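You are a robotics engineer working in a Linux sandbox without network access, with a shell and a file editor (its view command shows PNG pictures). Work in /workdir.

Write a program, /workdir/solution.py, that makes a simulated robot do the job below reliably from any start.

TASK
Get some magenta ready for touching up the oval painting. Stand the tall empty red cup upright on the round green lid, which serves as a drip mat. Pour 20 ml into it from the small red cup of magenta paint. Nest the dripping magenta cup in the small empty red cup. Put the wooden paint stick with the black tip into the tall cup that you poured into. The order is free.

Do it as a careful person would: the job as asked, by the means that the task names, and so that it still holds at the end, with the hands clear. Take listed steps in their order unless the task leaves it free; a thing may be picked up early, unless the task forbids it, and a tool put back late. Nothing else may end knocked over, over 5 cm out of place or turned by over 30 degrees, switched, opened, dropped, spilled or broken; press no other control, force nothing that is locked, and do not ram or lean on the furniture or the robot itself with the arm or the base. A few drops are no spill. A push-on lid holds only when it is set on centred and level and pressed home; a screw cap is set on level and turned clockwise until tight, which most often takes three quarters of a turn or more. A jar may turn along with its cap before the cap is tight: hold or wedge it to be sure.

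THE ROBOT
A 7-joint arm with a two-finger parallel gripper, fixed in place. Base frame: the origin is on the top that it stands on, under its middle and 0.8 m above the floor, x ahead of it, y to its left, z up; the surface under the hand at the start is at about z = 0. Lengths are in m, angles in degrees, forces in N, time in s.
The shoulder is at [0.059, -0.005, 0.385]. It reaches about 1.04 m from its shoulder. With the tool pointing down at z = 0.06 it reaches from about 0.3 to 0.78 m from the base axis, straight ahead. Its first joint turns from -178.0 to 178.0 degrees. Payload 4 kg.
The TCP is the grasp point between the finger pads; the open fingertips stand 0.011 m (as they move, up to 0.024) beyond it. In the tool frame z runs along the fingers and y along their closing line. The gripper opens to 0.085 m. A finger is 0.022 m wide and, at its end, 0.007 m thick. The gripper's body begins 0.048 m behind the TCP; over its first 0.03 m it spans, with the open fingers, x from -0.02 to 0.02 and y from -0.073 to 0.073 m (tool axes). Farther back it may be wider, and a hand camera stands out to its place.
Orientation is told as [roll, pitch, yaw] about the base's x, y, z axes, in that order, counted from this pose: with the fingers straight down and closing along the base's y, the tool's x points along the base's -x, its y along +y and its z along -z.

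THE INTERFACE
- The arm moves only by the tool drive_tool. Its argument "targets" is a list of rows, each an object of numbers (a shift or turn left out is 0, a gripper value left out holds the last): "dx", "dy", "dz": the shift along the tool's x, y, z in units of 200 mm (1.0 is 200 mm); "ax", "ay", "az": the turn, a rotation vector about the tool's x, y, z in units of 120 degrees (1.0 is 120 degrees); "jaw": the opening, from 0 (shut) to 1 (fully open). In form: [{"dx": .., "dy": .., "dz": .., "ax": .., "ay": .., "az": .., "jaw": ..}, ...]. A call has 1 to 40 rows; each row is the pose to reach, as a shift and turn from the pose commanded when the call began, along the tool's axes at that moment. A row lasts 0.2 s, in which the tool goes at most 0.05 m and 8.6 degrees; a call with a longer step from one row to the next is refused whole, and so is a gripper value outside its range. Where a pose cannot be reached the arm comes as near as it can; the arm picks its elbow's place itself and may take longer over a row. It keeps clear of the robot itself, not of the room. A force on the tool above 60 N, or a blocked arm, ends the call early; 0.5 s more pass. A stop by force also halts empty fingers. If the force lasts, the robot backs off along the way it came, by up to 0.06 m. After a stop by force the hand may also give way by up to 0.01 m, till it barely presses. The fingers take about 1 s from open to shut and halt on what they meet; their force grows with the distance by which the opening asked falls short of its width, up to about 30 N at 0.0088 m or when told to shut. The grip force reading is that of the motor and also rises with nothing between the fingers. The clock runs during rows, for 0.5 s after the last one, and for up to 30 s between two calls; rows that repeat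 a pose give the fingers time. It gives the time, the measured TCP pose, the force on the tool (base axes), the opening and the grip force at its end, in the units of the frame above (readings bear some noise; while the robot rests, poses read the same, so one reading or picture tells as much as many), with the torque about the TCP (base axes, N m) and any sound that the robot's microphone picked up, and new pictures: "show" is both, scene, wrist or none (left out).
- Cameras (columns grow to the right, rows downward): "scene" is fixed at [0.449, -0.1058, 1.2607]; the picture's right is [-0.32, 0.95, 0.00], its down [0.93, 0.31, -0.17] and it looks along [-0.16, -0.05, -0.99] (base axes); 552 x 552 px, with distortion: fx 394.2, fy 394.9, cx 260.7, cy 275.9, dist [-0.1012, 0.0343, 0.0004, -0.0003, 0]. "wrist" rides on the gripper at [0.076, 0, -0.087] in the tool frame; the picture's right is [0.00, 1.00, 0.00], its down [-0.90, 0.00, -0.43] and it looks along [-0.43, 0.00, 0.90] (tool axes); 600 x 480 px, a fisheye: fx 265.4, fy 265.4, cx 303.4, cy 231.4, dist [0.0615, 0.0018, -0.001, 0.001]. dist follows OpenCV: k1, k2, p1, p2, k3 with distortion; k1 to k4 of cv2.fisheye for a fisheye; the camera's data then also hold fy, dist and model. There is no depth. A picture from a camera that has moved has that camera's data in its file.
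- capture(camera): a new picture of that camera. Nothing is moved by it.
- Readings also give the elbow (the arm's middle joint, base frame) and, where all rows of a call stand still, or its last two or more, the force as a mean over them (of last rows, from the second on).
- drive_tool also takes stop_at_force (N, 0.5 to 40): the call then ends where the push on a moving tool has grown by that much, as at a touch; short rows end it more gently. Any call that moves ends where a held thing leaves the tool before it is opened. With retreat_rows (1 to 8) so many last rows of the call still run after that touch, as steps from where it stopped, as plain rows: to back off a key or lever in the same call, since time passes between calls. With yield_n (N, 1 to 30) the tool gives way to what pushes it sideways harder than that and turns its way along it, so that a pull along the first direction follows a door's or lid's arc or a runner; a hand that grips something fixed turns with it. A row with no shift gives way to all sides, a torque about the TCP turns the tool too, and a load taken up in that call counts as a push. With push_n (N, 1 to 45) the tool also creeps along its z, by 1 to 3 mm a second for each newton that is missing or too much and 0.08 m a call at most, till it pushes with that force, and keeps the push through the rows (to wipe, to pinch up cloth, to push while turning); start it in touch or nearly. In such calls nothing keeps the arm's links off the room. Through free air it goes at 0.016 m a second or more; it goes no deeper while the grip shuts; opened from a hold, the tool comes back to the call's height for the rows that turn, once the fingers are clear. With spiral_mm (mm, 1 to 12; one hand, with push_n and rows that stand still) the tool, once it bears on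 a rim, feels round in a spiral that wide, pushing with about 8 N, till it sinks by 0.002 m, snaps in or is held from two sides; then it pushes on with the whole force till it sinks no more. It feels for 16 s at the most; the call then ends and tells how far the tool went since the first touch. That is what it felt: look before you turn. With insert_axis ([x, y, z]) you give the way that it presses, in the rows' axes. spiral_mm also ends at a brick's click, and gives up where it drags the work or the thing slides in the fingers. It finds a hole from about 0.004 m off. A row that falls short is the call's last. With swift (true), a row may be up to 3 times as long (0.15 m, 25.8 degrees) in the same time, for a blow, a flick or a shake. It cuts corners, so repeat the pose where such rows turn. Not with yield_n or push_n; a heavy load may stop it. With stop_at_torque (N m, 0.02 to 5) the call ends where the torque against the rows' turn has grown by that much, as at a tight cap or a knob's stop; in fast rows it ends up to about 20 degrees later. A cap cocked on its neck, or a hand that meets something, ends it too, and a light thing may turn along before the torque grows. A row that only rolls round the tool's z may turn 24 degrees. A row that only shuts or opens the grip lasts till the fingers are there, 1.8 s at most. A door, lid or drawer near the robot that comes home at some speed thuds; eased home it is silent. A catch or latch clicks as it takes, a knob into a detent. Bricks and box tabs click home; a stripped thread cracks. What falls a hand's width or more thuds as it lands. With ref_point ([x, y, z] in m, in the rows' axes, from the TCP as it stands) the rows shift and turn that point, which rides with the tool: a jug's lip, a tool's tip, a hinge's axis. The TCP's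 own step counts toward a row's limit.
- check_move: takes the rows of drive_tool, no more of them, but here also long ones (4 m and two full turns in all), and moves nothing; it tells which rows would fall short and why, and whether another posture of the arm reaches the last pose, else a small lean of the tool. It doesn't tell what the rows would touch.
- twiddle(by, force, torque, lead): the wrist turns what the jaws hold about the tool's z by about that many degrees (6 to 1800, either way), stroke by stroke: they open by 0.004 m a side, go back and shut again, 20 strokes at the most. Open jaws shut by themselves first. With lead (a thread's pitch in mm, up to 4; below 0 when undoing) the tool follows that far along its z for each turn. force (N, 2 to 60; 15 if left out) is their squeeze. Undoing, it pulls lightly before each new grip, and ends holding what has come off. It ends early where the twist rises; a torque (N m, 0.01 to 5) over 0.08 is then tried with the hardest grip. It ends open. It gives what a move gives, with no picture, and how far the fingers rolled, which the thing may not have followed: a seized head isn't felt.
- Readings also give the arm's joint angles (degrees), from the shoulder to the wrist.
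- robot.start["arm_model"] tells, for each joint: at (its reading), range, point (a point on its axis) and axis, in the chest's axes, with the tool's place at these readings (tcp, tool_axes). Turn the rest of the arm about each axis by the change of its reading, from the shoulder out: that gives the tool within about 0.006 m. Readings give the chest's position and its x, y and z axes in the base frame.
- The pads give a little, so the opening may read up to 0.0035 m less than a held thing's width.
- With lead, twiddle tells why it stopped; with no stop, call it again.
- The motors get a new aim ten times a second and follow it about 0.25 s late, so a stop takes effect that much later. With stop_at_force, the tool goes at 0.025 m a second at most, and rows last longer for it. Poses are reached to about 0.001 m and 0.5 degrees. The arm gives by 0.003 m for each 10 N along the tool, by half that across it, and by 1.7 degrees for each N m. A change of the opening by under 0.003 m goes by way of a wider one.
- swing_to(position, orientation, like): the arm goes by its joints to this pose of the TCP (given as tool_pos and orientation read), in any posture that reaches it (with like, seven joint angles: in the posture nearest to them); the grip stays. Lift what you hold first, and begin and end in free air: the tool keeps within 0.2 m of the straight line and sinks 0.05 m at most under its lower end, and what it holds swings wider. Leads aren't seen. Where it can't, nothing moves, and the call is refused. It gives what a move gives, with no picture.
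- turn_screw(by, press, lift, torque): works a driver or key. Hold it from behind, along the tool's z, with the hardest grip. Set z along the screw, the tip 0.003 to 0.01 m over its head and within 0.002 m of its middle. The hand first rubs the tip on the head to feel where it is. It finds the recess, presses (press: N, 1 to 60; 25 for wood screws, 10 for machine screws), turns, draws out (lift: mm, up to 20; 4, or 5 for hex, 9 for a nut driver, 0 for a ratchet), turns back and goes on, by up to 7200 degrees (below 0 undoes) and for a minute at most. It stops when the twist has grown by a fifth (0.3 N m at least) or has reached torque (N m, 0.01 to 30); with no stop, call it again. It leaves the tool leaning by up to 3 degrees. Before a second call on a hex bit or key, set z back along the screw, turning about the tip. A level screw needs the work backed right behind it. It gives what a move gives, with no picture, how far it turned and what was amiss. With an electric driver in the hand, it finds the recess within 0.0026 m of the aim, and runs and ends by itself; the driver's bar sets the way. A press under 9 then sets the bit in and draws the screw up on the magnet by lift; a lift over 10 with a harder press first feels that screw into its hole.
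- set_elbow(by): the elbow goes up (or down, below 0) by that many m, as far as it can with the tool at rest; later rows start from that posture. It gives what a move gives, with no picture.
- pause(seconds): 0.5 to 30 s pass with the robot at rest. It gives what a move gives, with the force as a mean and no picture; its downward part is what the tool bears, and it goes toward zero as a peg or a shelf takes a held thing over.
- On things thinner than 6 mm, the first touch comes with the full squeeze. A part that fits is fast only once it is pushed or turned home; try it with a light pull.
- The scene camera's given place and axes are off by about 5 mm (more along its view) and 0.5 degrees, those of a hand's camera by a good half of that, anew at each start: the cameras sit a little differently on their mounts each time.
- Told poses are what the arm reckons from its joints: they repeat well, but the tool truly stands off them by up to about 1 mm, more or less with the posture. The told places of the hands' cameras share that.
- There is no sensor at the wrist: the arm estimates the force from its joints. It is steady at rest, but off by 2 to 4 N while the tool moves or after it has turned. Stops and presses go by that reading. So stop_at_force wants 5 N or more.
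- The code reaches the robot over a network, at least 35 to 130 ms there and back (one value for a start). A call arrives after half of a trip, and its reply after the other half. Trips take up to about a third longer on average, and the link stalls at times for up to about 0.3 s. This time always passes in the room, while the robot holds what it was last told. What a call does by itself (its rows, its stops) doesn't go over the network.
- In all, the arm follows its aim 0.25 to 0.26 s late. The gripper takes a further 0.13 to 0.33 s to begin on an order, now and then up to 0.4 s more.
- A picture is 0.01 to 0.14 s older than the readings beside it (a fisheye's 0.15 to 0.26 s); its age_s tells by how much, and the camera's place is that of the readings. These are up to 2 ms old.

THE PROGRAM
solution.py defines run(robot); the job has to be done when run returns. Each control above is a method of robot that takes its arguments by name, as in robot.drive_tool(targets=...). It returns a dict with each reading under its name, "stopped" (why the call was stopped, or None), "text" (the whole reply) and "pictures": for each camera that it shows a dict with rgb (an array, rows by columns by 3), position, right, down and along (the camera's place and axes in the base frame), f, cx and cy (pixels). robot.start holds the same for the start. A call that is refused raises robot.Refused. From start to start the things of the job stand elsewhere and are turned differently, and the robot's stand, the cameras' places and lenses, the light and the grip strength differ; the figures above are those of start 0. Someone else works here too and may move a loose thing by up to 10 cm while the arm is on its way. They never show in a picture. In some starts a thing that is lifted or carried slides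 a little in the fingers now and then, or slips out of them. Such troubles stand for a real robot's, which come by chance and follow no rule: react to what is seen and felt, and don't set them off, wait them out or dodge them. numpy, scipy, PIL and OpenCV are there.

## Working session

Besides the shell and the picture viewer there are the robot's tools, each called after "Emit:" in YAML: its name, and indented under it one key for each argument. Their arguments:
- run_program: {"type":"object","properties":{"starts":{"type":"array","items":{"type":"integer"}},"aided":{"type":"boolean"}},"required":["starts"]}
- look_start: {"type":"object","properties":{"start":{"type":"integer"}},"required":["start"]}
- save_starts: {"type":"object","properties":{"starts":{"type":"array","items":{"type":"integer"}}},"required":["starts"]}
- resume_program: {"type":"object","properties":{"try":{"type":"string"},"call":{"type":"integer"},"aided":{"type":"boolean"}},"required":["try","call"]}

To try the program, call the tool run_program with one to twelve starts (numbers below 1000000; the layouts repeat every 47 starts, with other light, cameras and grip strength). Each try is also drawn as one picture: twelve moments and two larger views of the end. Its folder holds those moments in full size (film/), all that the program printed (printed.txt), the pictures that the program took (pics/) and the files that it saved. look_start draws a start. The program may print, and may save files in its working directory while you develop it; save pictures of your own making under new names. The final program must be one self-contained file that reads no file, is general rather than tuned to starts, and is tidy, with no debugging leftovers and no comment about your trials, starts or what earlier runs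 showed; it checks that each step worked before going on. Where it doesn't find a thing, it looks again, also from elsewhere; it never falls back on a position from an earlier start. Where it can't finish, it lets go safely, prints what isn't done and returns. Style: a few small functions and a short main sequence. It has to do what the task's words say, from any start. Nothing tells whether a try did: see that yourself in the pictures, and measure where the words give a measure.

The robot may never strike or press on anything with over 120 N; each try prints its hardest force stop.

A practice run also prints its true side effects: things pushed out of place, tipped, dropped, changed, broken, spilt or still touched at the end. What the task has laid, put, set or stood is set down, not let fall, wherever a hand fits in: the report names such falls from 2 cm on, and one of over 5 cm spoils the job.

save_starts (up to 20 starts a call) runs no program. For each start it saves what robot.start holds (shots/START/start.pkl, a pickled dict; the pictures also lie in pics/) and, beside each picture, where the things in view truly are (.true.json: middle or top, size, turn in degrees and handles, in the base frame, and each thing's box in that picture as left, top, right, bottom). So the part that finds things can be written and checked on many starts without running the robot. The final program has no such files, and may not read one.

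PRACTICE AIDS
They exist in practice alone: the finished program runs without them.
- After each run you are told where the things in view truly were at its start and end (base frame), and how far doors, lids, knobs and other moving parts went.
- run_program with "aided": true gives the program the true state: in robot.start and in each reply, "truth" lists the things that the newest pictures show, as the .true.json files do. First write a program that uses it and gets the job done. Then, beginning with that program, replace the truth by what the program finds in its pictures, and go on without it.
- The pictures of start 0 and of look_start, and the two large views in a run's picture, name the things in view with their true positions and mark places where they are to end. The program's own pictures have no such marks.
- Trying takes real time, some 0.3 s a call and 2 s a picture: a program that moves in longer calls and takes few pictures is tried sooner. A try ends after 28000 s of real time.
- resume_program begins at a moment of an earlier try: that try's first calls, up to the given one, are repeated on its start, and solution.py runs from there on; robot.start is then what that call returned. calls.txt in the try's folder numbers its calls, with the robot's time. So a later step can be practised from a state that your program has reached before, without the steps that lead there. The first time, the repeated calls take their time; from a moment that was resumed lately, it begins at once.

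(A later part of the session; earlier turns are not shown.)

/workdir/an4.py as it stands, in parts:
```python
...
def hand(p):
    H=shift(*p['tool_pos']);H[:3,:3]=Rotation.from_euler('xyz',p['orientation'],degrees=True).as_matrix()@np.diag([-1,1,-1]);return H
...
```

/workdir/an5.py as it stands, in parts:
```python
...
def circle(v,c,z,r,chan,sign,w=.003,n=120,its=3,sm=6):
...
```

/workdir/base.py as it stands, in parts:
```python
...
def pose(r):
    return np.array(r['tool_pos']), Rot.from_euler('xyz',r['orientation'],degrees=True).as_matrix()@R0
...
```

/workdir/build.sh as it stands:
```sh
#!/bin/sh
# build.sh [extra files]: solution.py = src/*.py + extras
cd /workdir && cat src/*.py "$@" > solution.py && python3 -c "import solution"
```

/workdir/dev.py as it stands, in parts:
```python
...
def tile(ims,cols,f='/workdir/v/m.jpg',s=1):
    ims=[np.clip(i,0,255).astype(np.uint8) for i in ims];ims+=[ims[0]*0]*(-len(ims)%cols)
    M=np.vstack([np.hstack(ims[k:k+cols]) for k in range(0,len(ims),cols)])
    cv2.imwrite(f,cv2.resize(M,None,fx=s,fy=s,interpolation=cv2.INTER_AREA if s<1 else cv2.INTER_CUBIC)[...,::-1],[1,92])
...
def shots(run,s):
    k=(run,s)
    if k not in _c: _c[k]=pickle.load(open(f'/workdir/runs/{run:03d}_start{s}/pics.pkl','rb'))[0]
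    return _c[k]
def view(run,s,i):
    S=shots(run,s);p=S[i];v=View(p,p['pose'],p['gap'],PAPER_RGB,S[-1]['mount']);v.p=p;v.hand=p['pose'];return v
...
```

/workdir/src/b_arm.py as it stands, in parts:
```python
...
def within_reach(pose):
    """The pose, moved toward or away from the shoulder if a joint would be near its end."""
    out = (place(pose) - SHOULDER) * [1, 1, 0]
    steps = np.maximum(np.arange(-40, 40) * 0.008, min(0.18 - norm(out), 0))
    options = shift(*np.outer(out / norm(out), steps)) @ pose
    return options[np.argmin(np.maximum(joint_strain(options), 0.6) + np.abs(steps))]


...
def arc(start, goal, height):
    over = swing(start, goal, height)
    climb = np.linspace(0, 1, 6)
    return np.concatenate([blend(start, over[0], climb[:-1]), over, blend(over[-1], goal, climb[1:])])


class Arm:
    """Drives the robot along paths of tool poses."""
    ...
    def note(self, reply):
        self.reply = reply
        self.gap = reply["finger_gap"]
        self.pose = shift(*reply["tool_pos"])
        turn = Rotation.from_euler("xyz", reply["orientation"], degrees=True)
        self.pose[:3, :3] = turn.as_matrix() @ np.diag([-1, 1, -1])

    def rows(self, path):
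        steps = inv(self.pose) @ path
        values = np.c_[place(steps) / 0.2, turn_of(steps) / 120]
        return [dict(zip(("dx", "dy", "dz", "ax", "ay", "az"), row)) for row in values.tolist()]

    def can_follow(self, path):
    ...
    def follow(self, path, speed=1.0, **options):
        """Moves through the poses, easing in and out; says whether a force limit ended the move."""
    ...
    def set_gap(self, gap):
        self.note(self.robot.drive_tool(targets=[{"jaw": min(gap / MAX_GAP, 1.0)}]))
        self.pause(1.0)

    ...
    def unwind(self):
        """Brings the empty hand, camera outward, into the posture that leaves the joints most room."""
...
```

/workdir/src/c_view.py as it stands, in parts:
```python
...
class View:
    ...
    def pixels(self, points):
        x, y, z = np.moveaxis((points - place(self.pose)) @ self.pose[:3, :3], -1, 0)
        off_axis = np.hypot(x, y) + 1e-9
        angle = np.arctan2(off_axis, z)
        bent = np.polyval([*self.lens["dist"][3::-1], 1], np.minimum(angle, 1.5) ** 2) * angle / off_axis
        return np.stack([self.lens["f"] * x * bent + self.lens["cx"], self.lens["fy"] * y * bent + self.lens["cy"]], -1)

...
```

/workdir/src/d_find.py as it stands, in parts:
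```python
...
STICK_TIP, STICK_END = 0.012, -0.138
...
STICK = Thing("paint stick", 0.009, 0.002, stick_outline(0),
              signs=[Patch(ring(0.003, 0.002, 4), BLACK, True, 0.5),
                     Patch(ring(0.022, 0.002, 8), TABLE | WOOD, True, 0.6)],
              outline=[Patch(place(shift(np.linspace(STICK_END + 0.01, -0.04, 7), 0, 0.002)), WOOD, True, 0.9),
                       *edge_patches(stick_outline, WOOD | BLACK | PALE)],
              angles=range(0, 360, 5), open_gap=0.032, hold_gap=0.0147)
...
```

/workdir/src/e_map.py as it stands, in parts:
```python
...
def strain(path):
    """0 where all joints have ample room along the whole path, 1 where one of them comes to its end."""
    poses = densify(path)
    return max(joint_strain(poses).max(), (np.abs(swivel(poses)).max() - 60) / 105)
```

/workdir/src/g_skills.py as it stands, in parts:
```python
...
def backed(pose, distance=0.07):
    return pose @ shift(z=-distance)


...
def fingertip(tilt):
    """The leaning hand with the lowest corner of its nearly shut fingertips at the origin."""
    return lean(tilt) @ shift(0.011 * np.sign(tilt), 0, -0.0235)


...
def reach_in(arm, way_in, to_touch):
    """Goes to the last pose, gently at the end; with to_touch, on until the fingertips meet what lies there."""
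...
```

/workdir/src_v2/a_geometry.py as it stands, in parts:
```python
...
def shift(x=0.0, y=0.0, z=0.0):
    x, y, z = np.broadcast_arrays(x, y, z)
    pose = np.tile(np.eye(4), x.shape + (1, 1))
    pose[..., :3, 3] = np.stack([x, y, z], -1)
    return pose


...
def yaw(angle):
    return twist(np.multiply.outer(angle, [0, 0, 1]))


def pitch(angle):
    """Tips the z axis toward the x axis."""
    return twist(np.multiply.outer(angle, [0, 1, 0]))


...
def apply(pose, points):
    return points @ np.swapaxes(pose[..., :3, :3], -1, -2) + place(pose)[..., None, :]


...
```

Emit:
run_program:
  starts: [38,83,9,103,61]
  aided: true

```text
start 38: the program ran to its end; ended at 20 s after 5 calls; force stops 0; side effects: none; picture: runs/045_start38/film.png
truly, at the start (base frame, m): mixing cup middle [0.977, -0.306, 0.043], turned 34.0 degrees; tub lid middle [0.25, -0.218, 0.005], turned -12.0 degrees; cup of magenta paint middle [0.547, -0.136, 0.024], turned 37.0 degrees; spare paint cup middle [0.441, -0.143, 0.024], turned 45.0 degrees; paint stick middle [0.342, -0.372, 0.001], turned 23.0 degrees; cup of black paint middle [0.552, -0.29, 0.043], turned -45.0 degrees; oval painting middle [0.347, 0.039, 0.063], turned -60.0 degrees; cup of purple paint middle [0.619, -0.201, 0.024], turned -114.0 degrees
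truly, at the end (base frame, m): mixing cup middle [0.977, -0.306, 0.043], turned 34.0 degrees; tub lid middle [0.25, -0.218, 0.005], turned -12.0 degrees; cup of magenta paint middle [0.547, -0.136, 0.024], turned 37.0 degrees; spare paint cup middle [0.441, -0.143, 0.024], turned 45.0 degrees; paint stick middle [0.342, -0.372, 0.001], turned 23.0 degrees; cup of black paint middle [0.552, -0.29, 0.043], turned -45.0 degrees; kitchen scale tare button middle [0.692, -0.474, 0.019], slid to -0.0 (shut 0.0, open 0.002); cup of purple paint middle [0.619, -0.201, 0.024], turned -114.0 degrees; kitchen scale middle [0.714, -0.374, 0.009], turned -45.0 degrees; yoghurt pot middle [0.308, -0.014, 0.03], turned -145.0 degrees; yoghurt pot middle [0.422, -0.011, 0.03], turned 95.0 degrees; dial middle [0.792, -0.537, 0.048], turned to 0.0 degrees (shut 0.0, open 355.0)
truly, parts that move: kitchen scale tare button slides from 0 (shut) to 2 (open) mm: -0 at the start, -0 to -0 on the way, -0 at the end; dial turns from 0 (shut) to 355 (open) degrees: 0 at the start, 0 to 0 on the way, 0 at the end

start 83: the program ran to its end; ended at 54 s after 25 calls; force stops 0; side effects: cup black is still touched; picture: runs/045_start83/film.png
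truly, at the start (base frame, m): mixing cup middle [-0.003, -0.445, 0.043], turned -55.0 degrees; tub lid middle [0.689, -0.041, 0.005], turned 114.0 degrees; cup of magenta paint middle [0.507, -0.163, 0.024], turned 134.0 degrees; spare paint cup middle [0.379, -0.209, 0.024], turned -96.0 degrees; paint stick middle [0.419, -0.014, 0.001], turned -18.0 degrees; cup of purple paint middle [0.32, -0.295, 0.024], turned 111.0 degrees; cup of yellow paint middle [0.325, -0.385, 0.024], turned 110.0 degrees; cup of black paint middle [0.305, -0.185, 0.043], turned 180.0 degrees; yoghurt pot middle [0.583, -0.473, 0.03], turned -37.0 degrees; oval painting middle [0.682, -0.273, 0.063], turned 165.0 degrees; sponge middle [0.31, -0.524, 0.016]
truly, at the end (base frame, m): tub lid middle [0.689, -0.041, 0.005], turned 114.0 degrees; cup of magenta paint middle [0.507, -0.163, 0.024], turned 134.0 degrees; spare paint cup middle [0.379, -0.209, 0.024], turned -96.0 degrees; paint stick middle [0.393, -0.092, 0.001], turned -19.0 degrees; cup of black paint middle [0.299, -0.182, 0.044], turned -180.0 degrees; cup of yellow paint middle [0.325, -0.385, 0.024], turned 110.0 degrees; yoghurt pot middle [0.593, -0.29, 0.03], turned -40.0 degrees; kitchen scale middle [0.13, -0.24, 0.009], turned 180.0 degrees; kitchen scale tare button middle [0.075, -0.154, 0.019], slid to -0.0 (shut 0.0, open 0.002); oval painting middle [0.682, -0.273, 0.063], turned 165.0 degrees; sponge middle [0.31, -0.524, 0.016]; yoghurt pot middle [0.583, -0.473, 0.03], turned -37.0 degrees; dial middle [-0.04, -0.18, 0.048], turned to 0.0 degrees (shut 0.0, open 355.0); kitchen timer middle [-0.04, -0.18, 0.017], turned -170.0 degrees
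truly, parts that move: kitchen scale tare button slides from 0 (shut) to 2 (open) mm: -0 at the start, -0 to -0 on the way, -0 at the end; dial turns from 0 (shut) to 355 (open) degrees: 0 at the start, 0 to 0 on the way, 0 at the end

start 9: the program ran to its end; ended at 17 s after 4 calls; force stops 0; side effects: none; picture: runs/045_start9/film.png
truly, at the start (base frame, m): mixing cup middle [0.12, -0.488, 0.043], turned -16.0 degrees; tub lid middle [0.734, 0.009, 0.005], turned -146.0 degrees; cup of magenta paint middle [0.446, -0.406, 0.024], turned -32.0 degrees; spare paint cup middle [0.444, -0.225, 0.024], turned 49.0 degrees; paint stick middle [0.563, -0.004, 0.001], turned 142.0 degrees; oval painting middle [0.682, -0.273, 0.063], turned 165.0 degrees; cup of black paint middle [0.305, -0.185, 0.043], turned 180.0 degrees; cup of purple paint middle [0.32, -0.295, 0.024], turned 111.0 degrees; cup of yellow paint middle [0.325, -0.385, 0.024], turned 110.0 degrees; yoghurt pot middle [0.583, -0.473, 0.03], turned -37.0 degrees
truly, at the end (base frame, m): mixing cup middle [0.12, -0.488, 0.043], turned -16.0 degrees; tub lid middle [0.734, 0.009, 0.005], turned -146.0 degrees; cup of magenta paint middle [0.446, -0.406, 0.024], turned -32.0 degrees; spare paint cup middle [0.444, -0.225, 0.024], turned 49.0 degrees; paint stick middle [0.563, -0.004, 0.001], turned 142.0 degrees; yoghurt pot middle [0.672, -0.208, 0.03], turned 80.0 degrees; oval painting middle [0.682, -0.273, 0.063], turned 165.0 degrees; yoghurt pot middle [0.593, -0.29, 0.03], turned -40.0 degrees; cup of black paint middle [0.305, -0.185, 0.043], turned 180.0 degrees; yoghurt pot middle [0.784, -0.306, 0.03], turned -160.0 degrees

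start 103: the program ran to its end; ended at 20 s after 6 calls; force stops 0; side effects: none; picture: runs/045_start103/film.png
truly, at the start (base frame, m): mixing cup middle [0.12, -0.488, 0.043], turned -16.0 degrees; tub lid middle [0.734, 0.009, 0.005], turned -146.0 degrees; cup of magenta paint middle [0.446, -0.406, 0.024], turned -32.0 degrees; spare paint cup middle [0.444, -0.225, 0.024], turned 49.0 degrees; paint stick middle [0.563, -0.004, 0.001], turned 142.0 degrees; medium pump middle [-0.01, -0.6, 0.196], slid to -0.0 (shut 0.0, open 0.013); small spray bottle middle [-0.05, -0.33, 0.112], turned -90.0 degrees; kitchen roll middle [0.15, -0.685, 0.115], turned 180.0 degrees; medium jug middle [-0.01, -0.62, 0.082], turned 180.0 degrees; kitchen scale middle [0.13, -0.24, 0.009], turned 180.0 degrees; sponge middle [0.31, -0.524, 0.016]; cup of yellow paint middle [0.325, -0.385, 0.024], turned 110.0 degrees
truly, at the end (base frame, m): mixing cup middle [0.12, -0.488, 0.043], turned -16.0 degrees; tub lid middle [0.734, 0.009, 0.005], turned -146.0 degrees; cup of magenta paint middle [0.446, -0.406, 0.024], turned -32.0 degrees; spare paint cup middle [0.444, -0.225, 0.024], turned 49.0 degrees; paint stick middle [0.563, -0.004, 0.001], turned 142.0 degrees; yoghurt pot middle [0.672, -0.208, 0.03], turned 80.0 degrees; oval painting middle [0.682, -0.273, 0.063], turned 165.0 degrees; yoghurt pot middle [0.593, -0.29, 0.03], turned -40.0 degrees; yoghurt pot middle [0.784, -0.306, 0.03], turned -160.0 degrees; cup of black paint middle [0.305, -0.185, 0.043], turned 180.0 degrees
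truly, parts that move: medium pump slides from 0 (shut) to 13 (open) mm: -0 at the start, -0 to -0 on the way, -0 at the end

start 61: the program ran to its end; ended at 70 s after 30 calls; force stops 0; side effects: cup empty tipped; cup empty was pushed out of place; stick black is still touched; picture: runs/045_start61/film.png
truly, at the start (base frame, m): mixing cup middle [0.852, -0.233, 0.043], turned 26.0 degrees; tub lid middle [0.108, -0.244, 0.005], turned 31.0 degrees; cup of magenta paint middle [0.496, -0.152, 0.024], turned 155.0 degrees; spare paint cup middle [0.474, -0.363, 0.024], turned 169.0 degrees; paint stick middle [0.409, -0.464, 0.001], turned 149.0 degrees; cup of black paint middle [0.552, -0.29, 0.043], turned -45.0 degrees; cup of purple paint middle [0.619, -0.202, 0.024], turned -114.0 degrees; cup of yellow paint middle [0.679, -0.134, 0.024], turned -115.0 degrees; kitchen scale middle [0.714, -0.375, 0.009], turned -45.0 degrees
truly, at the end (base frame, m): mixing cup middle [0.852, -0.233, 0.043], turned 26.0 degrees; tub lid middle [0.108, -0.244, 0.005], turned 31.0 degrees; cup of magenta paint middle [0.496, -0.152, 0.024], turned 155.0 degrees; spare paint cup middle [0.466, -0.329, 0.02], turned -138.0 degrees; paint stick middle [0.404, -0.449, 0.077], turned -156.0 degrees; cup of black paint middle [0.552, -0.29, 0.043], turned -45.0 degrees; kitchen scale tare button middle [0.692, -0.474, 0.019], slid to -0.0 (shut 0.0, open 0.002); kitchen scale middle [0.714, -0.375, 0.009], turned -45.0 degrees; cup of purple paint middle [0.619, -0.202, 0.024], turned -114.0 degrees; dial middle [0.792, -0.537, 0.048], turned to 0.0 degrees (shut 0.0, open 355.0); kitchen timer middle [0.792, -0.537, 0.017], turned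 -35.0 degrees; cup of yellow paint middle [0.679, -0.134, 0.024], turned -115.0 degrees
truly, parts that move: kitchen scale tare button slides from 0 (shut) to 2 (open) mm: -0 at the start, -0 to -0 on the way, -0 at the end; dial turns from 0 (shut) to 355 (open) degrees: 0 at the start, 0 to 0 on the way, 0 at the end; small spray bottle trigger turns from 0 (shut) to 20 (open) degrees: -0 at the start, -0 to -0 on the way, -0 at the end
```

```bash
cd /workdir; for d in runs/045_*; do sed "s/^/$(echo $d | sed 's/.*start//') /" $d/log.txt; done | cut -c1-260
```

```text
103 trouble the arm fell short of its aim
38 trouble the arm fell short of its aim
61 0.012 0.0155 40 0 t 12 18.4/6 [38 -0 65 t90 g18.4/6 f-3] [37 0 65 t90 g18.4/5 f1] LOST
61 trouble the arm fell short of its aim 18.4/7
83 0.012 0.0155 40 0 t 13 18.4/11 [37 1 63 t90 g18.4/12 f-4] [37 0 63 t90 g18.4/12 f-1] LOST
83 trouble the arm fell short of its aim 18.4/11 [37 1 63 t90 g18.4/12 f-4] [37 0 63 t90 g18.4/12 f-1] LOST
9 trouble the arm fell short of its aim
```

```bash
cd /workdir
cat > p_h.py <<'EOF'

# ---- probe: light squeeze
def run(robot):
    arm = Arm(robot)
    out = open('log.txt', 'w')
    def truth(r):
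        t = [t for t in r.get('truth') or [] if t['name'] == 'paint stick']
        return t[0] if t else None
    def spose(t): return shift(*t['centre'][:2]) @ yaw(t['yaw'] + 90) @ shift(-(STICK_TIP + STICK_END) / 2)
    t = truth(robot.start)
    arm.unwind()
    first = True; H = spose(t); hist = []
    for tilt, gap, x in [(45, .017, -.11), (20, .017, -.11), (45, .0162, -.11), (20, .0162, -.11), (30, .0166, -.07)] * 2:
        try:
            S = spose(t)
            def grip(turn): return shift(x) @ yaw(turn) @ fingertip(tilt if turn == 0 else -tilt)
            def tour(G): return [shift(z=0.06) @ H @ G, shift(z=0.04) @ H @ yaw(25) @ pitch(35) @ G, shift(0, 0.03, 0.05) @ H @ yaw(-25) @ pitch(50) @ G, shift(z=0.06) @ H @ G]
            turn = min((0, 180), key=lambda u: strain(np.array([backed(S @ grip(u)), S @ grip(u), *tour(grip(u))])))
            goal = S @ grip(turn)
            arm.set_gap(0.032)
            way = arc(arm.pose, backed(goal), 0.3) if first else [backed(goal, 0.06)]
            if not arm.can_follow([*way, goal, *tour(grip(turn))]):
                print(tilt, gap, 'skip', file=out, flush=True); continue
            arm.follow(way, 0.8)
            first = False
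            reach_in(arm, [backed(goal, 0.045), goal], True)
            arm.note(robot.drive_tool(targets=arm.rows(np.array([shift(z=-0.001) @ arm.pose] * 2))))
            arm.set_gap(gap)
            hist = ['%.1f/%.1f' % (arm.gap * 1e3, arm.reply['gripper_force'])]
            t0 = arm.reply['t']; G = inv(S) @ arm.pose
            try:
                arm.follow([shift(z=0.02) @ arm.pose], 0.25)
                for n in range(2):
                    for p in tour(G): arm.follow([p], 0.55)
                    a = truth(robot.capture(camera='wrist'))
                    hist.append('[%.1f/%.0f t%s]' % (arm.gap * 1e3, arm.reply['gripper_force'], a and min(a['tilt'], 180 - a['tilt'])))
                arm.follow([shift(z=0.004) @ H @ G], 0.3)
            except Lost: hist.append('LOST')
            print(tilt, gap, turn, 't %.0f' % (arm.reply['t'] - t0), *hist, file=out, flush=True)
            arm.set_gap(0.032)
            arm.follow([backed(arm.pose, 0.05)], 0.5)
            if hist[-1] == 'LOST':
                first = True
                arm.follow([within_reach(shift(z=0.3 - arm.pose[2, 3]) @ arm.pose)])
                t = truth(robot.capture(camera='wrist')) or truth(robot.capture(camera='scene'))
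                if not t or t['centre'][2] > 0.003: return
                arm.unwind()
            else: t = truth(robot.capture(camera='wrist')) or t
        except Trouble as e:
            print(tilt, gap, 'trouble', e, *hist, file=out, flush=True)
            return
EOF
./build.sh p_h.py
```

```text
(no output)
```

Emit:
run_program:
  starts: [38,83,9,103,56,150,244,291,338]
  aided: true

```text
start 38: the program ran to its end; ended at 213 s after 102 calls; force stops 0; side effects: stick black is still touched; picture: runs/046_start38/film.png
truly, at the start (base frame, m): mixing cup middle [0.977, -0.306, 0.043], turned 34.0 degrees; tub lid middle [0.25, -0.218, 0.005], turned -12.0 degrees; cup of magenta paint middle [0.547, -0.136, 0.024], turned 37.0 degrees; spare paint cup middle [0.441, -0.143, 0.024], turned 45.0 degrees; paint stick middle [0.342, -0.372, 0.001], turned 23.0 degrees; cup of black paint middle [0.552, -0.29, 0.043], turned -45.0 degrees; oval painting middle [0.347, 0.039, 0.063], turned -60.0 degrees; cup of purple paint middle [0.619, -0.201, 0.024], turned -114.0 degrees
truly, at the end (base frame, m): mixing cup middle [0.977, -0.306, 0.043], turned 34.0 degrees; tub lid middle [0.25, -0.218, 0.005], turned -12.0 degrees; cup of magenta paint middle [0.547, -0.136, 0.024], turned 37.0 degrees; spare paint cup middle [0.441, -0.143, 0.024], turned 45.0 degrees; paint stick middle [0.344, -0.367, 0.063], turned 27.0 degrees; cup of black paint middle [0.552, -0.29, 0.043], turned -45.0 degrees; cup of purple paint middle [0.619, -0.201, 0.024], turned -114.0 degrees; kitchen scale tare button middle [0.692, -0.474, 0.019], slid to -0.0 (shut 0.0, open 0.002); kitchen scale middle [0.714, -0.374, 0.009], turned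 -45.0 degrees; cup of yellow paint middle [0.679, -0.134, 0.024], turned -115.0 degrees; oval painting middle [0.347, 0.039, 0.063], turned -60.0 degrees
truly, parts that move: kitchen scale tare button slides from 0 (shut) to 2 (open) mm: -0 at the start, -0 to -0 on the way, -0 at the end; dial turns from 0 (shut) to 355 (open) degrees: 0 at the start, 0 to 0 on the way, 0 at the end

start 83: the program ran to its end; ended at 522 s after 254 calls; force stops 0; side effects: none; picture: runs/046_start83/film.png
truly, at the start (base frame, m): mixing cup middle [-0.003, -0.445, 0.043], turned -55.0 degrees; tub lid middle [0.689, -0.041, 0.005], turned 114.0 degrees; cup of magenta paint middle [0.507, -0.163, 0.024], turned 134.0 degrees; spare paint cup middle [0.379, -0.209, 0.024], turned -96.0 degrees; paint stick middle [0.419, -0.014, 0.001], turned -18.0 degrees; cup of purple paint middle [0.32, -0.295, 0.024], turned 111.0 degrees; cup of yellow paint middle [0.325, -0.385, 0.024], turned 110.0 degrees; cup of black paint middle [0.305, -0.185, 0.043], turned 180.0 degrees; yoghurt pot middle [0.583, -0.473, 0.03], turned -37.0 degrees; oval painting middle [0.682, -0.273, 0.063], turned 165.0 degrees; sponge middle [0.31, -0.524, 0.016]
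truly, at the end (base frame, m): mixing cup middle [-0.003, -0.445, 0.043], turned -55.0 degrees; tub lid middle [0.689, -0.041, 0.005], turned 114.0 degrees; cup of magenta paint middle [0.507, -0.163, 0.024], turned 134.0 degrees; spare paint cup middle [0.379, -0.209, 0.024], turned -96.0 degrees; paint stick middle [0.419, -0.015, 0.001], turned -18.0 degrees; cup of black paint middle [0.305, -0.185, 0.043], turned 180.0 degrees; cup of purple paint middle [0.32, -0.295, 0.024], turned 111.0 degrees; yoghurt pot middle [0.593, -0.29, 0.03], turned -40.0 degrees; yoghurt pot middle [0.672, -0.208, 0.03], turned 80.0 degrees; kitchen scale middle [0.13, -0.24, 0.009], turned 180.0 degrees; cup of yellow paint middle [0.325, -0.385, 0.024], turned 110.0 degrees; oval painting middle [0.682, -0.273, 0.063], turned 165.0 degrees; kitchen scale tare button middle [0.075, -0.154, 0.019], slid to -0.0 (shut 0.0, open 0.002)
truly, parts that move: kitchen scale tare button slides from 0 (shut) to 2 (open) mm: -0 at the start, -0 to -0 on the way, -0 at the end; dial turns from 0 (shut) to 355 (open) degrees: 0 at the start, 0 to 0 on the way, 0 at the end

start 9: the program ran to its end; ended at 52 s after 26 calls; force stops 0; side effects: none; picture: runs/046_start9/film.png
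truly, at the start (base frame, m): mixing cup middle [0.12, -0.488, 0.043], turned -16.0 degrees; tub lid middle [0.734, 0.009, 0.005], turned -146.0 degrees; cup of magenta paint middle [0.446, -0.406, 0.024], turned -32.0 degrees; spare paint cup middle [0.444, -0.225, 0.024], turned 49.0 degrees; paint stick middle [0.563, -0.004, 0.001], turned 142.0 degrees; oval painting middle [0.682, -0.273, 0.063], turned 165.0 degrees; cup of black paint middle [0.305, -0.185, 0.043], turned 180.0 degrees; cup of purple paint middle [0.32, -0.295, 0.024], turned 111.0 degrees; cup of yellow paint middle [0.325, -0.385, 0.024], turned 110.0 degrees; yoghurt pot middle [0.583, -0.473, 0.03], turned -37.0 degrees
truly, at the end (base frame, m): mixing cup middle [0.12, -0.488, 0.043], turned -16.0 degrees; tub lid middle [0.734, 0.009, 0.005], turned -146.0 degrees; cup of magenta paint middle [0.446, -0.406, 0.024], turned -32.0 degrees; spare paint cup middle [0.444, -0.225, 0.024], turned 49.0 degrees; paint stick middle [0.563, -0.005, 0.001], turned 143.0 degrees; yoghurt pot middle [0.672, -0.208, 0.03], turned 80.0 degrees; oval painting middle [0.682, -0.273, 0.063], turned 165.0 degrees; cup of black paint middle [0.305, -0.185, 0.043], turned 180.0 degrees; yoghurt pot middle [0.784, -0.306, 0.03], turned -160.0 degrees

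start 103: the program ran to its end; ended at 18 s after 6 calls; force stops 0; side effects: none; picture: runs/046_start103/film.png
truly, at the start (base frame, m): mixing cup middle [0.12, -0.488, 0.043], turned -16.0 degrees; tub lid middle [0.734, 0.009, 0.005], turned -146.0 degrees; cup of magenta paint middle [0.446, -0.406, 0.024], turned -32.0 degrees; spare paint cup middle [0.444, -0.225, 0.024], turned 49.0 degrees; paint stick middle [0.563, -0.004, 0.001], turned 142.0 degrees; medium pump middle [-0.01, -0.6, 0.196], slid to -0.0 (shut 0.0, open 0.013); small spray bottle middle [-0.05, -0.33, 0.112], turned -90.0 degrees; kitchen roll middle [0.15, -0.685, 0.115], turned 180.0 degrees; medium jug middle [-0.01, -0.62, 0.082], turned 180.0 degrees; kitchen scale middle [0.13, -0.24, 0.009], turned 180.0 degrees; sponge middle [0.31, -0.524, 0.016]; cup of yellow paint middle [0.325, -0.385, 0.024], turned 110.0 degrees
truly, at the end (base frame, m): mixing cup middle [0.12, -0.488, 0.043], turned -16.0 degrees; tub lid middle [0.734, 0.009, 0.005], turned -146.0 degrees; cup of magenta paint middle [0.446, -0.406, 0.024], turned -32.0 degrees; spare paint cup middle [0.444, -0.225, 0.024], turned 49.0 degrees; paint stick middle [0.563, -0.004, 0.001], turned 142.0 degrees; yoghurt pot middle [0.672, -0.208, 0.03], turned 80.0 degrees; oval painting middle [0.682, -0.273, 0.063], turned 165.0 degrees; cup of black paint middle [0.305, -0.185, 0.043], turned 180.0 degrees
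truly, parts that move: medium pump slides from 0 (shut) to 13 (open) mm: -0 at the start, -0 to -0 on the way, -0 at the end

start 56: the program ran to its end; ended at 313 s after 169 calls; force stops 0; side effects: none; picture: runs/046_start56/film.png
truly, at the start (base frame, m): mixing cup middle [0.12, -0.488, 0.043], turned -16.0 degrees; tub lid middle [0.734, 0.009, 0.005], turned -146.0 degrees; cup of magenta paint middle [0.446, -0.406, 0.024], turned -32.0 degrees; spare paint cup middle [0.444, -0.225, 0.024], turned 49.0 degrees; paint stick middle [0.563, -0.004, 0.001], turned 142.0 degrees; cup of black paint middle [0.305, -0.185, 0.043], turned 180.0 degrees; cup of purple paint middle [0.32, -0.295, 0.024], turned 111.0 degrees; oval painting middle [0.682, -0.273, 0.063], turned 165.0 degrees; cup of yellow paint middle [0.325, -0.385, 0.024], turned 110.0 degrees
truly, at the end (base frame, m): mixing cup middle [0.12, -0.488, 0.043], turned -16.0 degrees; tub lid middle [0.734, 0.009, 0.005], turned -146.0 degrees; cup of magenta paint middle [0.446, -0.406, 0.024], turned -32.0 degrees; spare paint cup middle [0.444, -0.225, 0.024], turned 49.0 degrees; paint stick middle [0.564, -0.005, 0.001], turned 142.0 degrees; yoghurt pot middle [0.672, -0.208, 0.03], turned 80.0 degrees; oval painting middle [0.682, -0.273, 0.063], turned 165.0 degrees; yoghurt pot middle [0.593, -0.29, 0.03], turned -40.0 degrees; cup of black paint middle [0.305, -0.185, 0.043], turned 180.0 degrees; yoghurt pot middle [0.784, -0.306, 0.03], turned -160.0 degrees; cup of purple paint middle [0.32, -0.295, 0.024], turned 111.0 degrees

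start 150: the program ran to its end; ended at 20 s after 6 calls; force stops 0; side effects: none; picture: runs/046_start150/film.png
truly, at the start (base frame, m): mixing cup middle [0.12, -0.488, 0.043], turned -16.0 degrees; tub lid middle [0.734, 0.009, 0.005], turned -146.0 degrees; cup of magenta paint middle [0.446, -0.406, 0.024], turned -32.0 degrees; spare paint cup middle [0.444, -0.225, 0.024], turned 49.0 degrees; paint stick middle [0.563, -0.004, 0.001], turned 142.0 degrees; oval painting middle [0.682, -0.273, 0.063], turned 165.0 degrees; cup of black paint middle [0.305, -0.185, 0.043], turned 180.0 degrees; cup of purple paint middle [0.32, -0.295, 0.024], turned 111.0 degrees
truly, at the end (base frame, m): mixing cup middle [0.12, -0.488, 0.043], turned -16.0 degrees; tub lid middle [0.734, 0.009, 0.005], turned -146.0 degrees; cup of magenta paint middle [0.446, -0.406, 0.024], turned -32.0 degrees; spare paint cup middle [0.444, -0.225, 0.024], turned 49.0 degrees; paint stick middle [0.563, -0.004, 0.001], turned 142.0 degrees; yoghurt pot middle [0.672, -0.208, 0.03], turned 80.0 degrees; oval painting middle [0.682, -0.273, 0.063], turned 165.0 degrees; cup of black paint middle [0.305, -0.185, 0.043], turned 180.0 degrees

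start 244: the program ran to its end; ended at 19 s after 6 calls; force stops 0; side effects: none; picture: runs/046_start244/film.png
truly, at the start (base frame, m): mixing cup middle [0.12, -0.488, 0.043], turned -16.0 degrees; tub lid middle [0.734, 0.009, 0.005], turned -146.0 degrees; cup of magenta paint middle [0.446, -0.406, 0.024], turned -32.0 degrees; spare paint cup middle [0.444, -0.225, 0.024], turned 49.0 degrees; paint stick middle [0.563, -0.004, 0.001], turned 142.0 degrees; cup of yellow paint middle [0.325, -0.385, 0.024], turned 110.0 degrees; small spray bottle trigger middle [-0.05, -0.299, 0.18], turned to -0.0 degrees (shut 0.0, open 20.0); cup of purple paint middle [0.32, -0.295, 0.024], turned 111.0 degrees; medium pump middle [-0.01, -0.6, 0.196], slid to -0.0 (shut 0.0, open 0.013); cup of black paint middle [0.305, -0.185, 0.043], turned -180.0 degrees; sponge middle [0.311, -0.524, 0.016]; kitchen roll middle [0.15, -0.685, 0.115], turned -180.0 degrees; kitchen scale middle [0.13, -0.24, 0.009], turned 180.0 degrees; small spray bottle middle [-0.05, -0.33, 0.112], turned -90.0 degrees
truly, at the end (base frame, m): mixing cup middle [0.12, -0.488, 0.043], turned -16.0 degrees; tub lid middle [0.734, 0.009, 0.005], turned -146.0 degrees; cup of magenta paint middle [0.446, -0.406, 0.024], turned -32.0 degrees; spare paint cup middle [0.444, -0.225, 0.024], turned 49.0 degrees; paint stick middle [0.563, -0.004, 0.001], turned 142.0 degrees; yoghurt pot middle [0.673, -0.207, 0.03], turned 80.0 degrees; oval painting middle [0.682, -0.272, 0.063], turned 165.0 degrees; cup of black paint middle [0.305, -0.185, 0.043], turned -180.0 degrees
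truly, parts that move: small spray bottle trigger turns from 0 (shut) to 20 (open) degrees: -0 at the start, -0 to -0 on the way, -0 at the end; medium pump slides from 0 (shut) to 13 (open) mm: -0 at the start, -0 to -0 on the way, -0 at the end

start 291: the program ran to its end; ended at 18 s after 6 calls; force stops 0; side effects: none; picture: runs/046_start291/film.png
truly, at the start (base frame, m): mixing cup middle [0.12, -0.488, 0.043], turned -16.0 degrees; tub lid middle [0.734, 0.009, 0.005], turned -146.0 degrees; cup of magenta paint middle [0.446, -0.406, 0.024], turned -32.0 degrees; spare paint cup middle [0.444, -0.225, 0.024], turned 49.0 degrees; paint stick middle [0.563, -0.004, 0.001], turned 142.0 degrees; cup of purple paint middle [0.32, -0.295, 0.024], turned 111.0 degrees; oval painting middle [0.682, -0.273, 0.063], turned 165.0 degrees; cup of black paint middle [0.305, -0.185, 0.043], turned 180.0 degrees; cup of yellow paint middle [0.325, -0.385, 0.024], turned 110.0 degrees; yoghurt pot middle [0.583, -0.473, 0.03], turned -37.0 degrees
truly, at the end (base frame, m): mixing cup middle [0.12, -0.488, 0.043], turned -16.0 degrees; tub lid middle [0.734, 0.009, 0.005], turned -146.0 degrees; cup of magenta paint middle [0.446, -0.406, 0.024], turned -32.0 degrees; spare paint cup middle [0.444, -0.225, 0.024], turned 49.0 degrees; paint stick middle [0.563, -0.004, 0.001], turned 142.0 degrees; yoghurt pot middle [0.672, -0.208, 0.03], turned 80.0 degrees; oval painting middle [0.682, -0.273, 0.063], turned 165.0 degrees; cup of black paint middle [0.305, -0.185, 0.043], turned 180.0 degrees

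start 338: the program ran to its end; ended at 232 s after 121 calls; force stops 0; side effects: none; picture: runs/046_start338/film.png
truly, at the start (base frame, m): mixing cup middle [0.12, -0.488, 0.043], turned -16.0 degrees; tub lid middle [0.734, 0.009, 0.005], turned -146.0 degrees; cup of magenta paint middle [0.446, -0.406, 0.024], turned -32.0 degrees; spare paint cup middle [0.444, -0.225, 0.024], turned 49.0 degrees; paint stick middle [0.563, -0.004, 0.001], turned 142.0 degrees; cup of black paint middle [0.305, -0.185, 0.043], turned 180.0 degrees; cup of purple paint middle [0.32, -0.295, 0.024], turned 111.0 degrees; cup of yellow paint middle [0.325, -0.385, 0.024], turned 110.0 degrees; oval painting middle [0.682, -0.273, 0.063], turned 165.0 degrees
truly, at the end (base frame, m): mixing cup middle [0.12, -0.488, 0.043], turned -16.0 degrees; tub lid middle [0.734, 0.009, 0.005], turned -146.0 degrees; cup of magenta paint middle [0.446, -0.406, 0.024], turned -32.0 degrees; spare paint cup middle [0.444, -0.225, 0.024], turned 49.0 degrees; paint stick middle [0.59, 0.019, 0.001], turned 154.0 degrees; yoghurt pot middle [0.672, -0.208, 0.03], turned 80.0 degrees; oval painting middle [0.682, -0.273, 0.063], turned 165.0 degrees; yoghurt pot middle [0.593, -0.29, 0.03], turned -40.0 degrees; cup of black paint middle [0.305, -0.185, 0.043], turned 180.0 degrees; yoghurt pot middle [0.784, -0.306, 0.03], turned -160.0 degrees
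```

```bash
cd /workdir; for d in runs/046_*; do sed "s/^/$(echo $d | sed 's/.*start//') /" $d/log.txt; done | sort -k2,3 -s | cut -c1-100
```

```text
338 20 0.0162 180 t 29 18.1/5.7 [18.1/6 t0] [18.1/5 t15]
38 20 0.0162 180 t 30 18.4/8.4 [17.9/8 t0] [17.9/8 t1]
56 20 0.0162 180 t 29 18.3/5.5 [18.1/5 t3] [17.6/4 t5]
56 20 0.0162 180 t 30 18.3/8.2 [18.3/7 t1] [18.3/7 t1]
83 20 0.0162 0 t 30 18.4/6.3 [18.4/6 t0] [18.4/6 t4]
83 20 0.0162 0 t 30 18.4/4.6 [18.4/5 t5] [18.4/5 t5]
338 20 0.017 180 t 29 18.3/3.6 [18.1/2 t3] [18.1/4 t6] LOST
338 20 0.017 180 t 25 18.3/4.4 [18.3/4 t1] LOST
38 20 0.017 180 t 30 18.4/2.4 [18.4/3 t0] [18.4/2 t1]
38 20 0.017 trouble the arm fell short of its aim 18.4/3.6
56 20 0.017 180 t 29 18.3/4.6 [18.3/4 t0] [18.3/4 t0]
56 20 0.017 180 t 30 18.3/5.1 [18.3/4 t0] [18.1/4 t0]
83 20 0.017 0 t 1 18.4/2.6 LOST
83 20 0.017 0 t 30 18.4/3.7 [18.0/2 t3] [18.0/2 t3]
9 20 0.017 180 t 1 18.4/4.4 LOST
338 30 0.0166 180 t 29 18.3/4.6 [18.3/5 t0] [18.3/5 t0]
38 30 0.0166 180 t 21 18.4/5.1 [18.4/5 t0] LOST
56 30 0.0166 180 t 29 18.3/6.4 [18.3/6 t0] [18.3/6 t0]
56 30 0.0166 180 t 29 18.3/4.6 [17.6/3 t0] [17.6/3 t0]
83 30 0.0166 0 t 30 18.4/5.4 [18.4/6 t0] [18.4/5 t0]
83 30 0.0166 0 t 30 18.4/4.1 [18.4/4 t0] [18.4/4 t1]
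338 45 0.0162 skip
338 45 0.0162 trouble the arm fell short of its aim 18.3/4.4 [18.3/4 t1] LOST
38 45 0.0162 skip
56 45 0.0162 skip
56 45 0.0162 skip
83 45 0.0162 0 t 31 18.4/7.0 [18.4/7 t3] [18.4/6 t7]
83 45 0.0162 0 t 22 18.4/9.7 [18.4/10 t3] LOST
9 45 0.0162 trouble the arm fell short of its aim 18.4/4.4 LOST
103 45 0.017 trouble the arm fell short of its aim
150 45 0.017 trouble the arm fell short of its aim
244 45 0.017 trouble the arm fell short of its aim
291 45 0.017 trouble the arm fell short of its aim
338 45 0.017 skip
338 45 0.017 skip
38 45 0.017 skip
38 45 0.017 skip
56 45 0.017 skip
56 45 0.017 skip
83 45 0.017 0 t 27 18.4/6.8 [18.4/6 t0] LOST
83 45 0.017 0 t 30 18.4/4.8 [18.4/5 t4] [18.4/4 t10] LOST
9 45 0.017 skip
```

```bash
cd /workdir
cat > t15.py <<'EOF'
exec(open('dev.py').read())
ims=[]
for s in (8,10,38,60,61,68,83,84,88):
    S=shots(41,s)
    idx=[i for i,p in enumerate(S) if p['held']=='paint stick']
    print(s,[(i,int(round(np.degrees(np.arctan2(S[i]['grip'][0,2],-S[i]['grip'][2,2])))),int(S[i]['grip'][1,1]>0)) for i in idx])
for s,i in [(38,35),(38,36),(38,68),(38,69),(83,34),(83,67)]:
    v=view(41,s,i); im=v.rgb.copy()
    P=v.hand@inv(v.p['grip'])
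    for q in v.pixels(apply(P,STICK.body)): cv2.circle(im,tuple(q.astype(int).tolist()),1,(0,255,255),-1)
    ims.append(im[:,150:450])
tile(ims,6)
EOF
python t15.py
```

```text
8 [(34, -15, 1), (35, -15, 1)]
10 [(38, -15, 0), (42, -15, 0), (46, -15, 0)]
38 [(35, 30, 1), (36, 30, 1), (52, -30, 0), (68, 15, 0), (69, 15, 0)]
60 [(34, 15, 1), (35, 15, 1)]
61 [(34, 15, 0), (35, 15, 0)]
68 [(34, -15, 0), (35, -23, 0)]
83 [(34, 30, 0), (62, 30, 0), (66, 30, 0), (67, 30, 0)]
84 [(49, 30, 1), (50, 30, 1)]
88 [(34, -30, 1), (35, -30, 1)]
```

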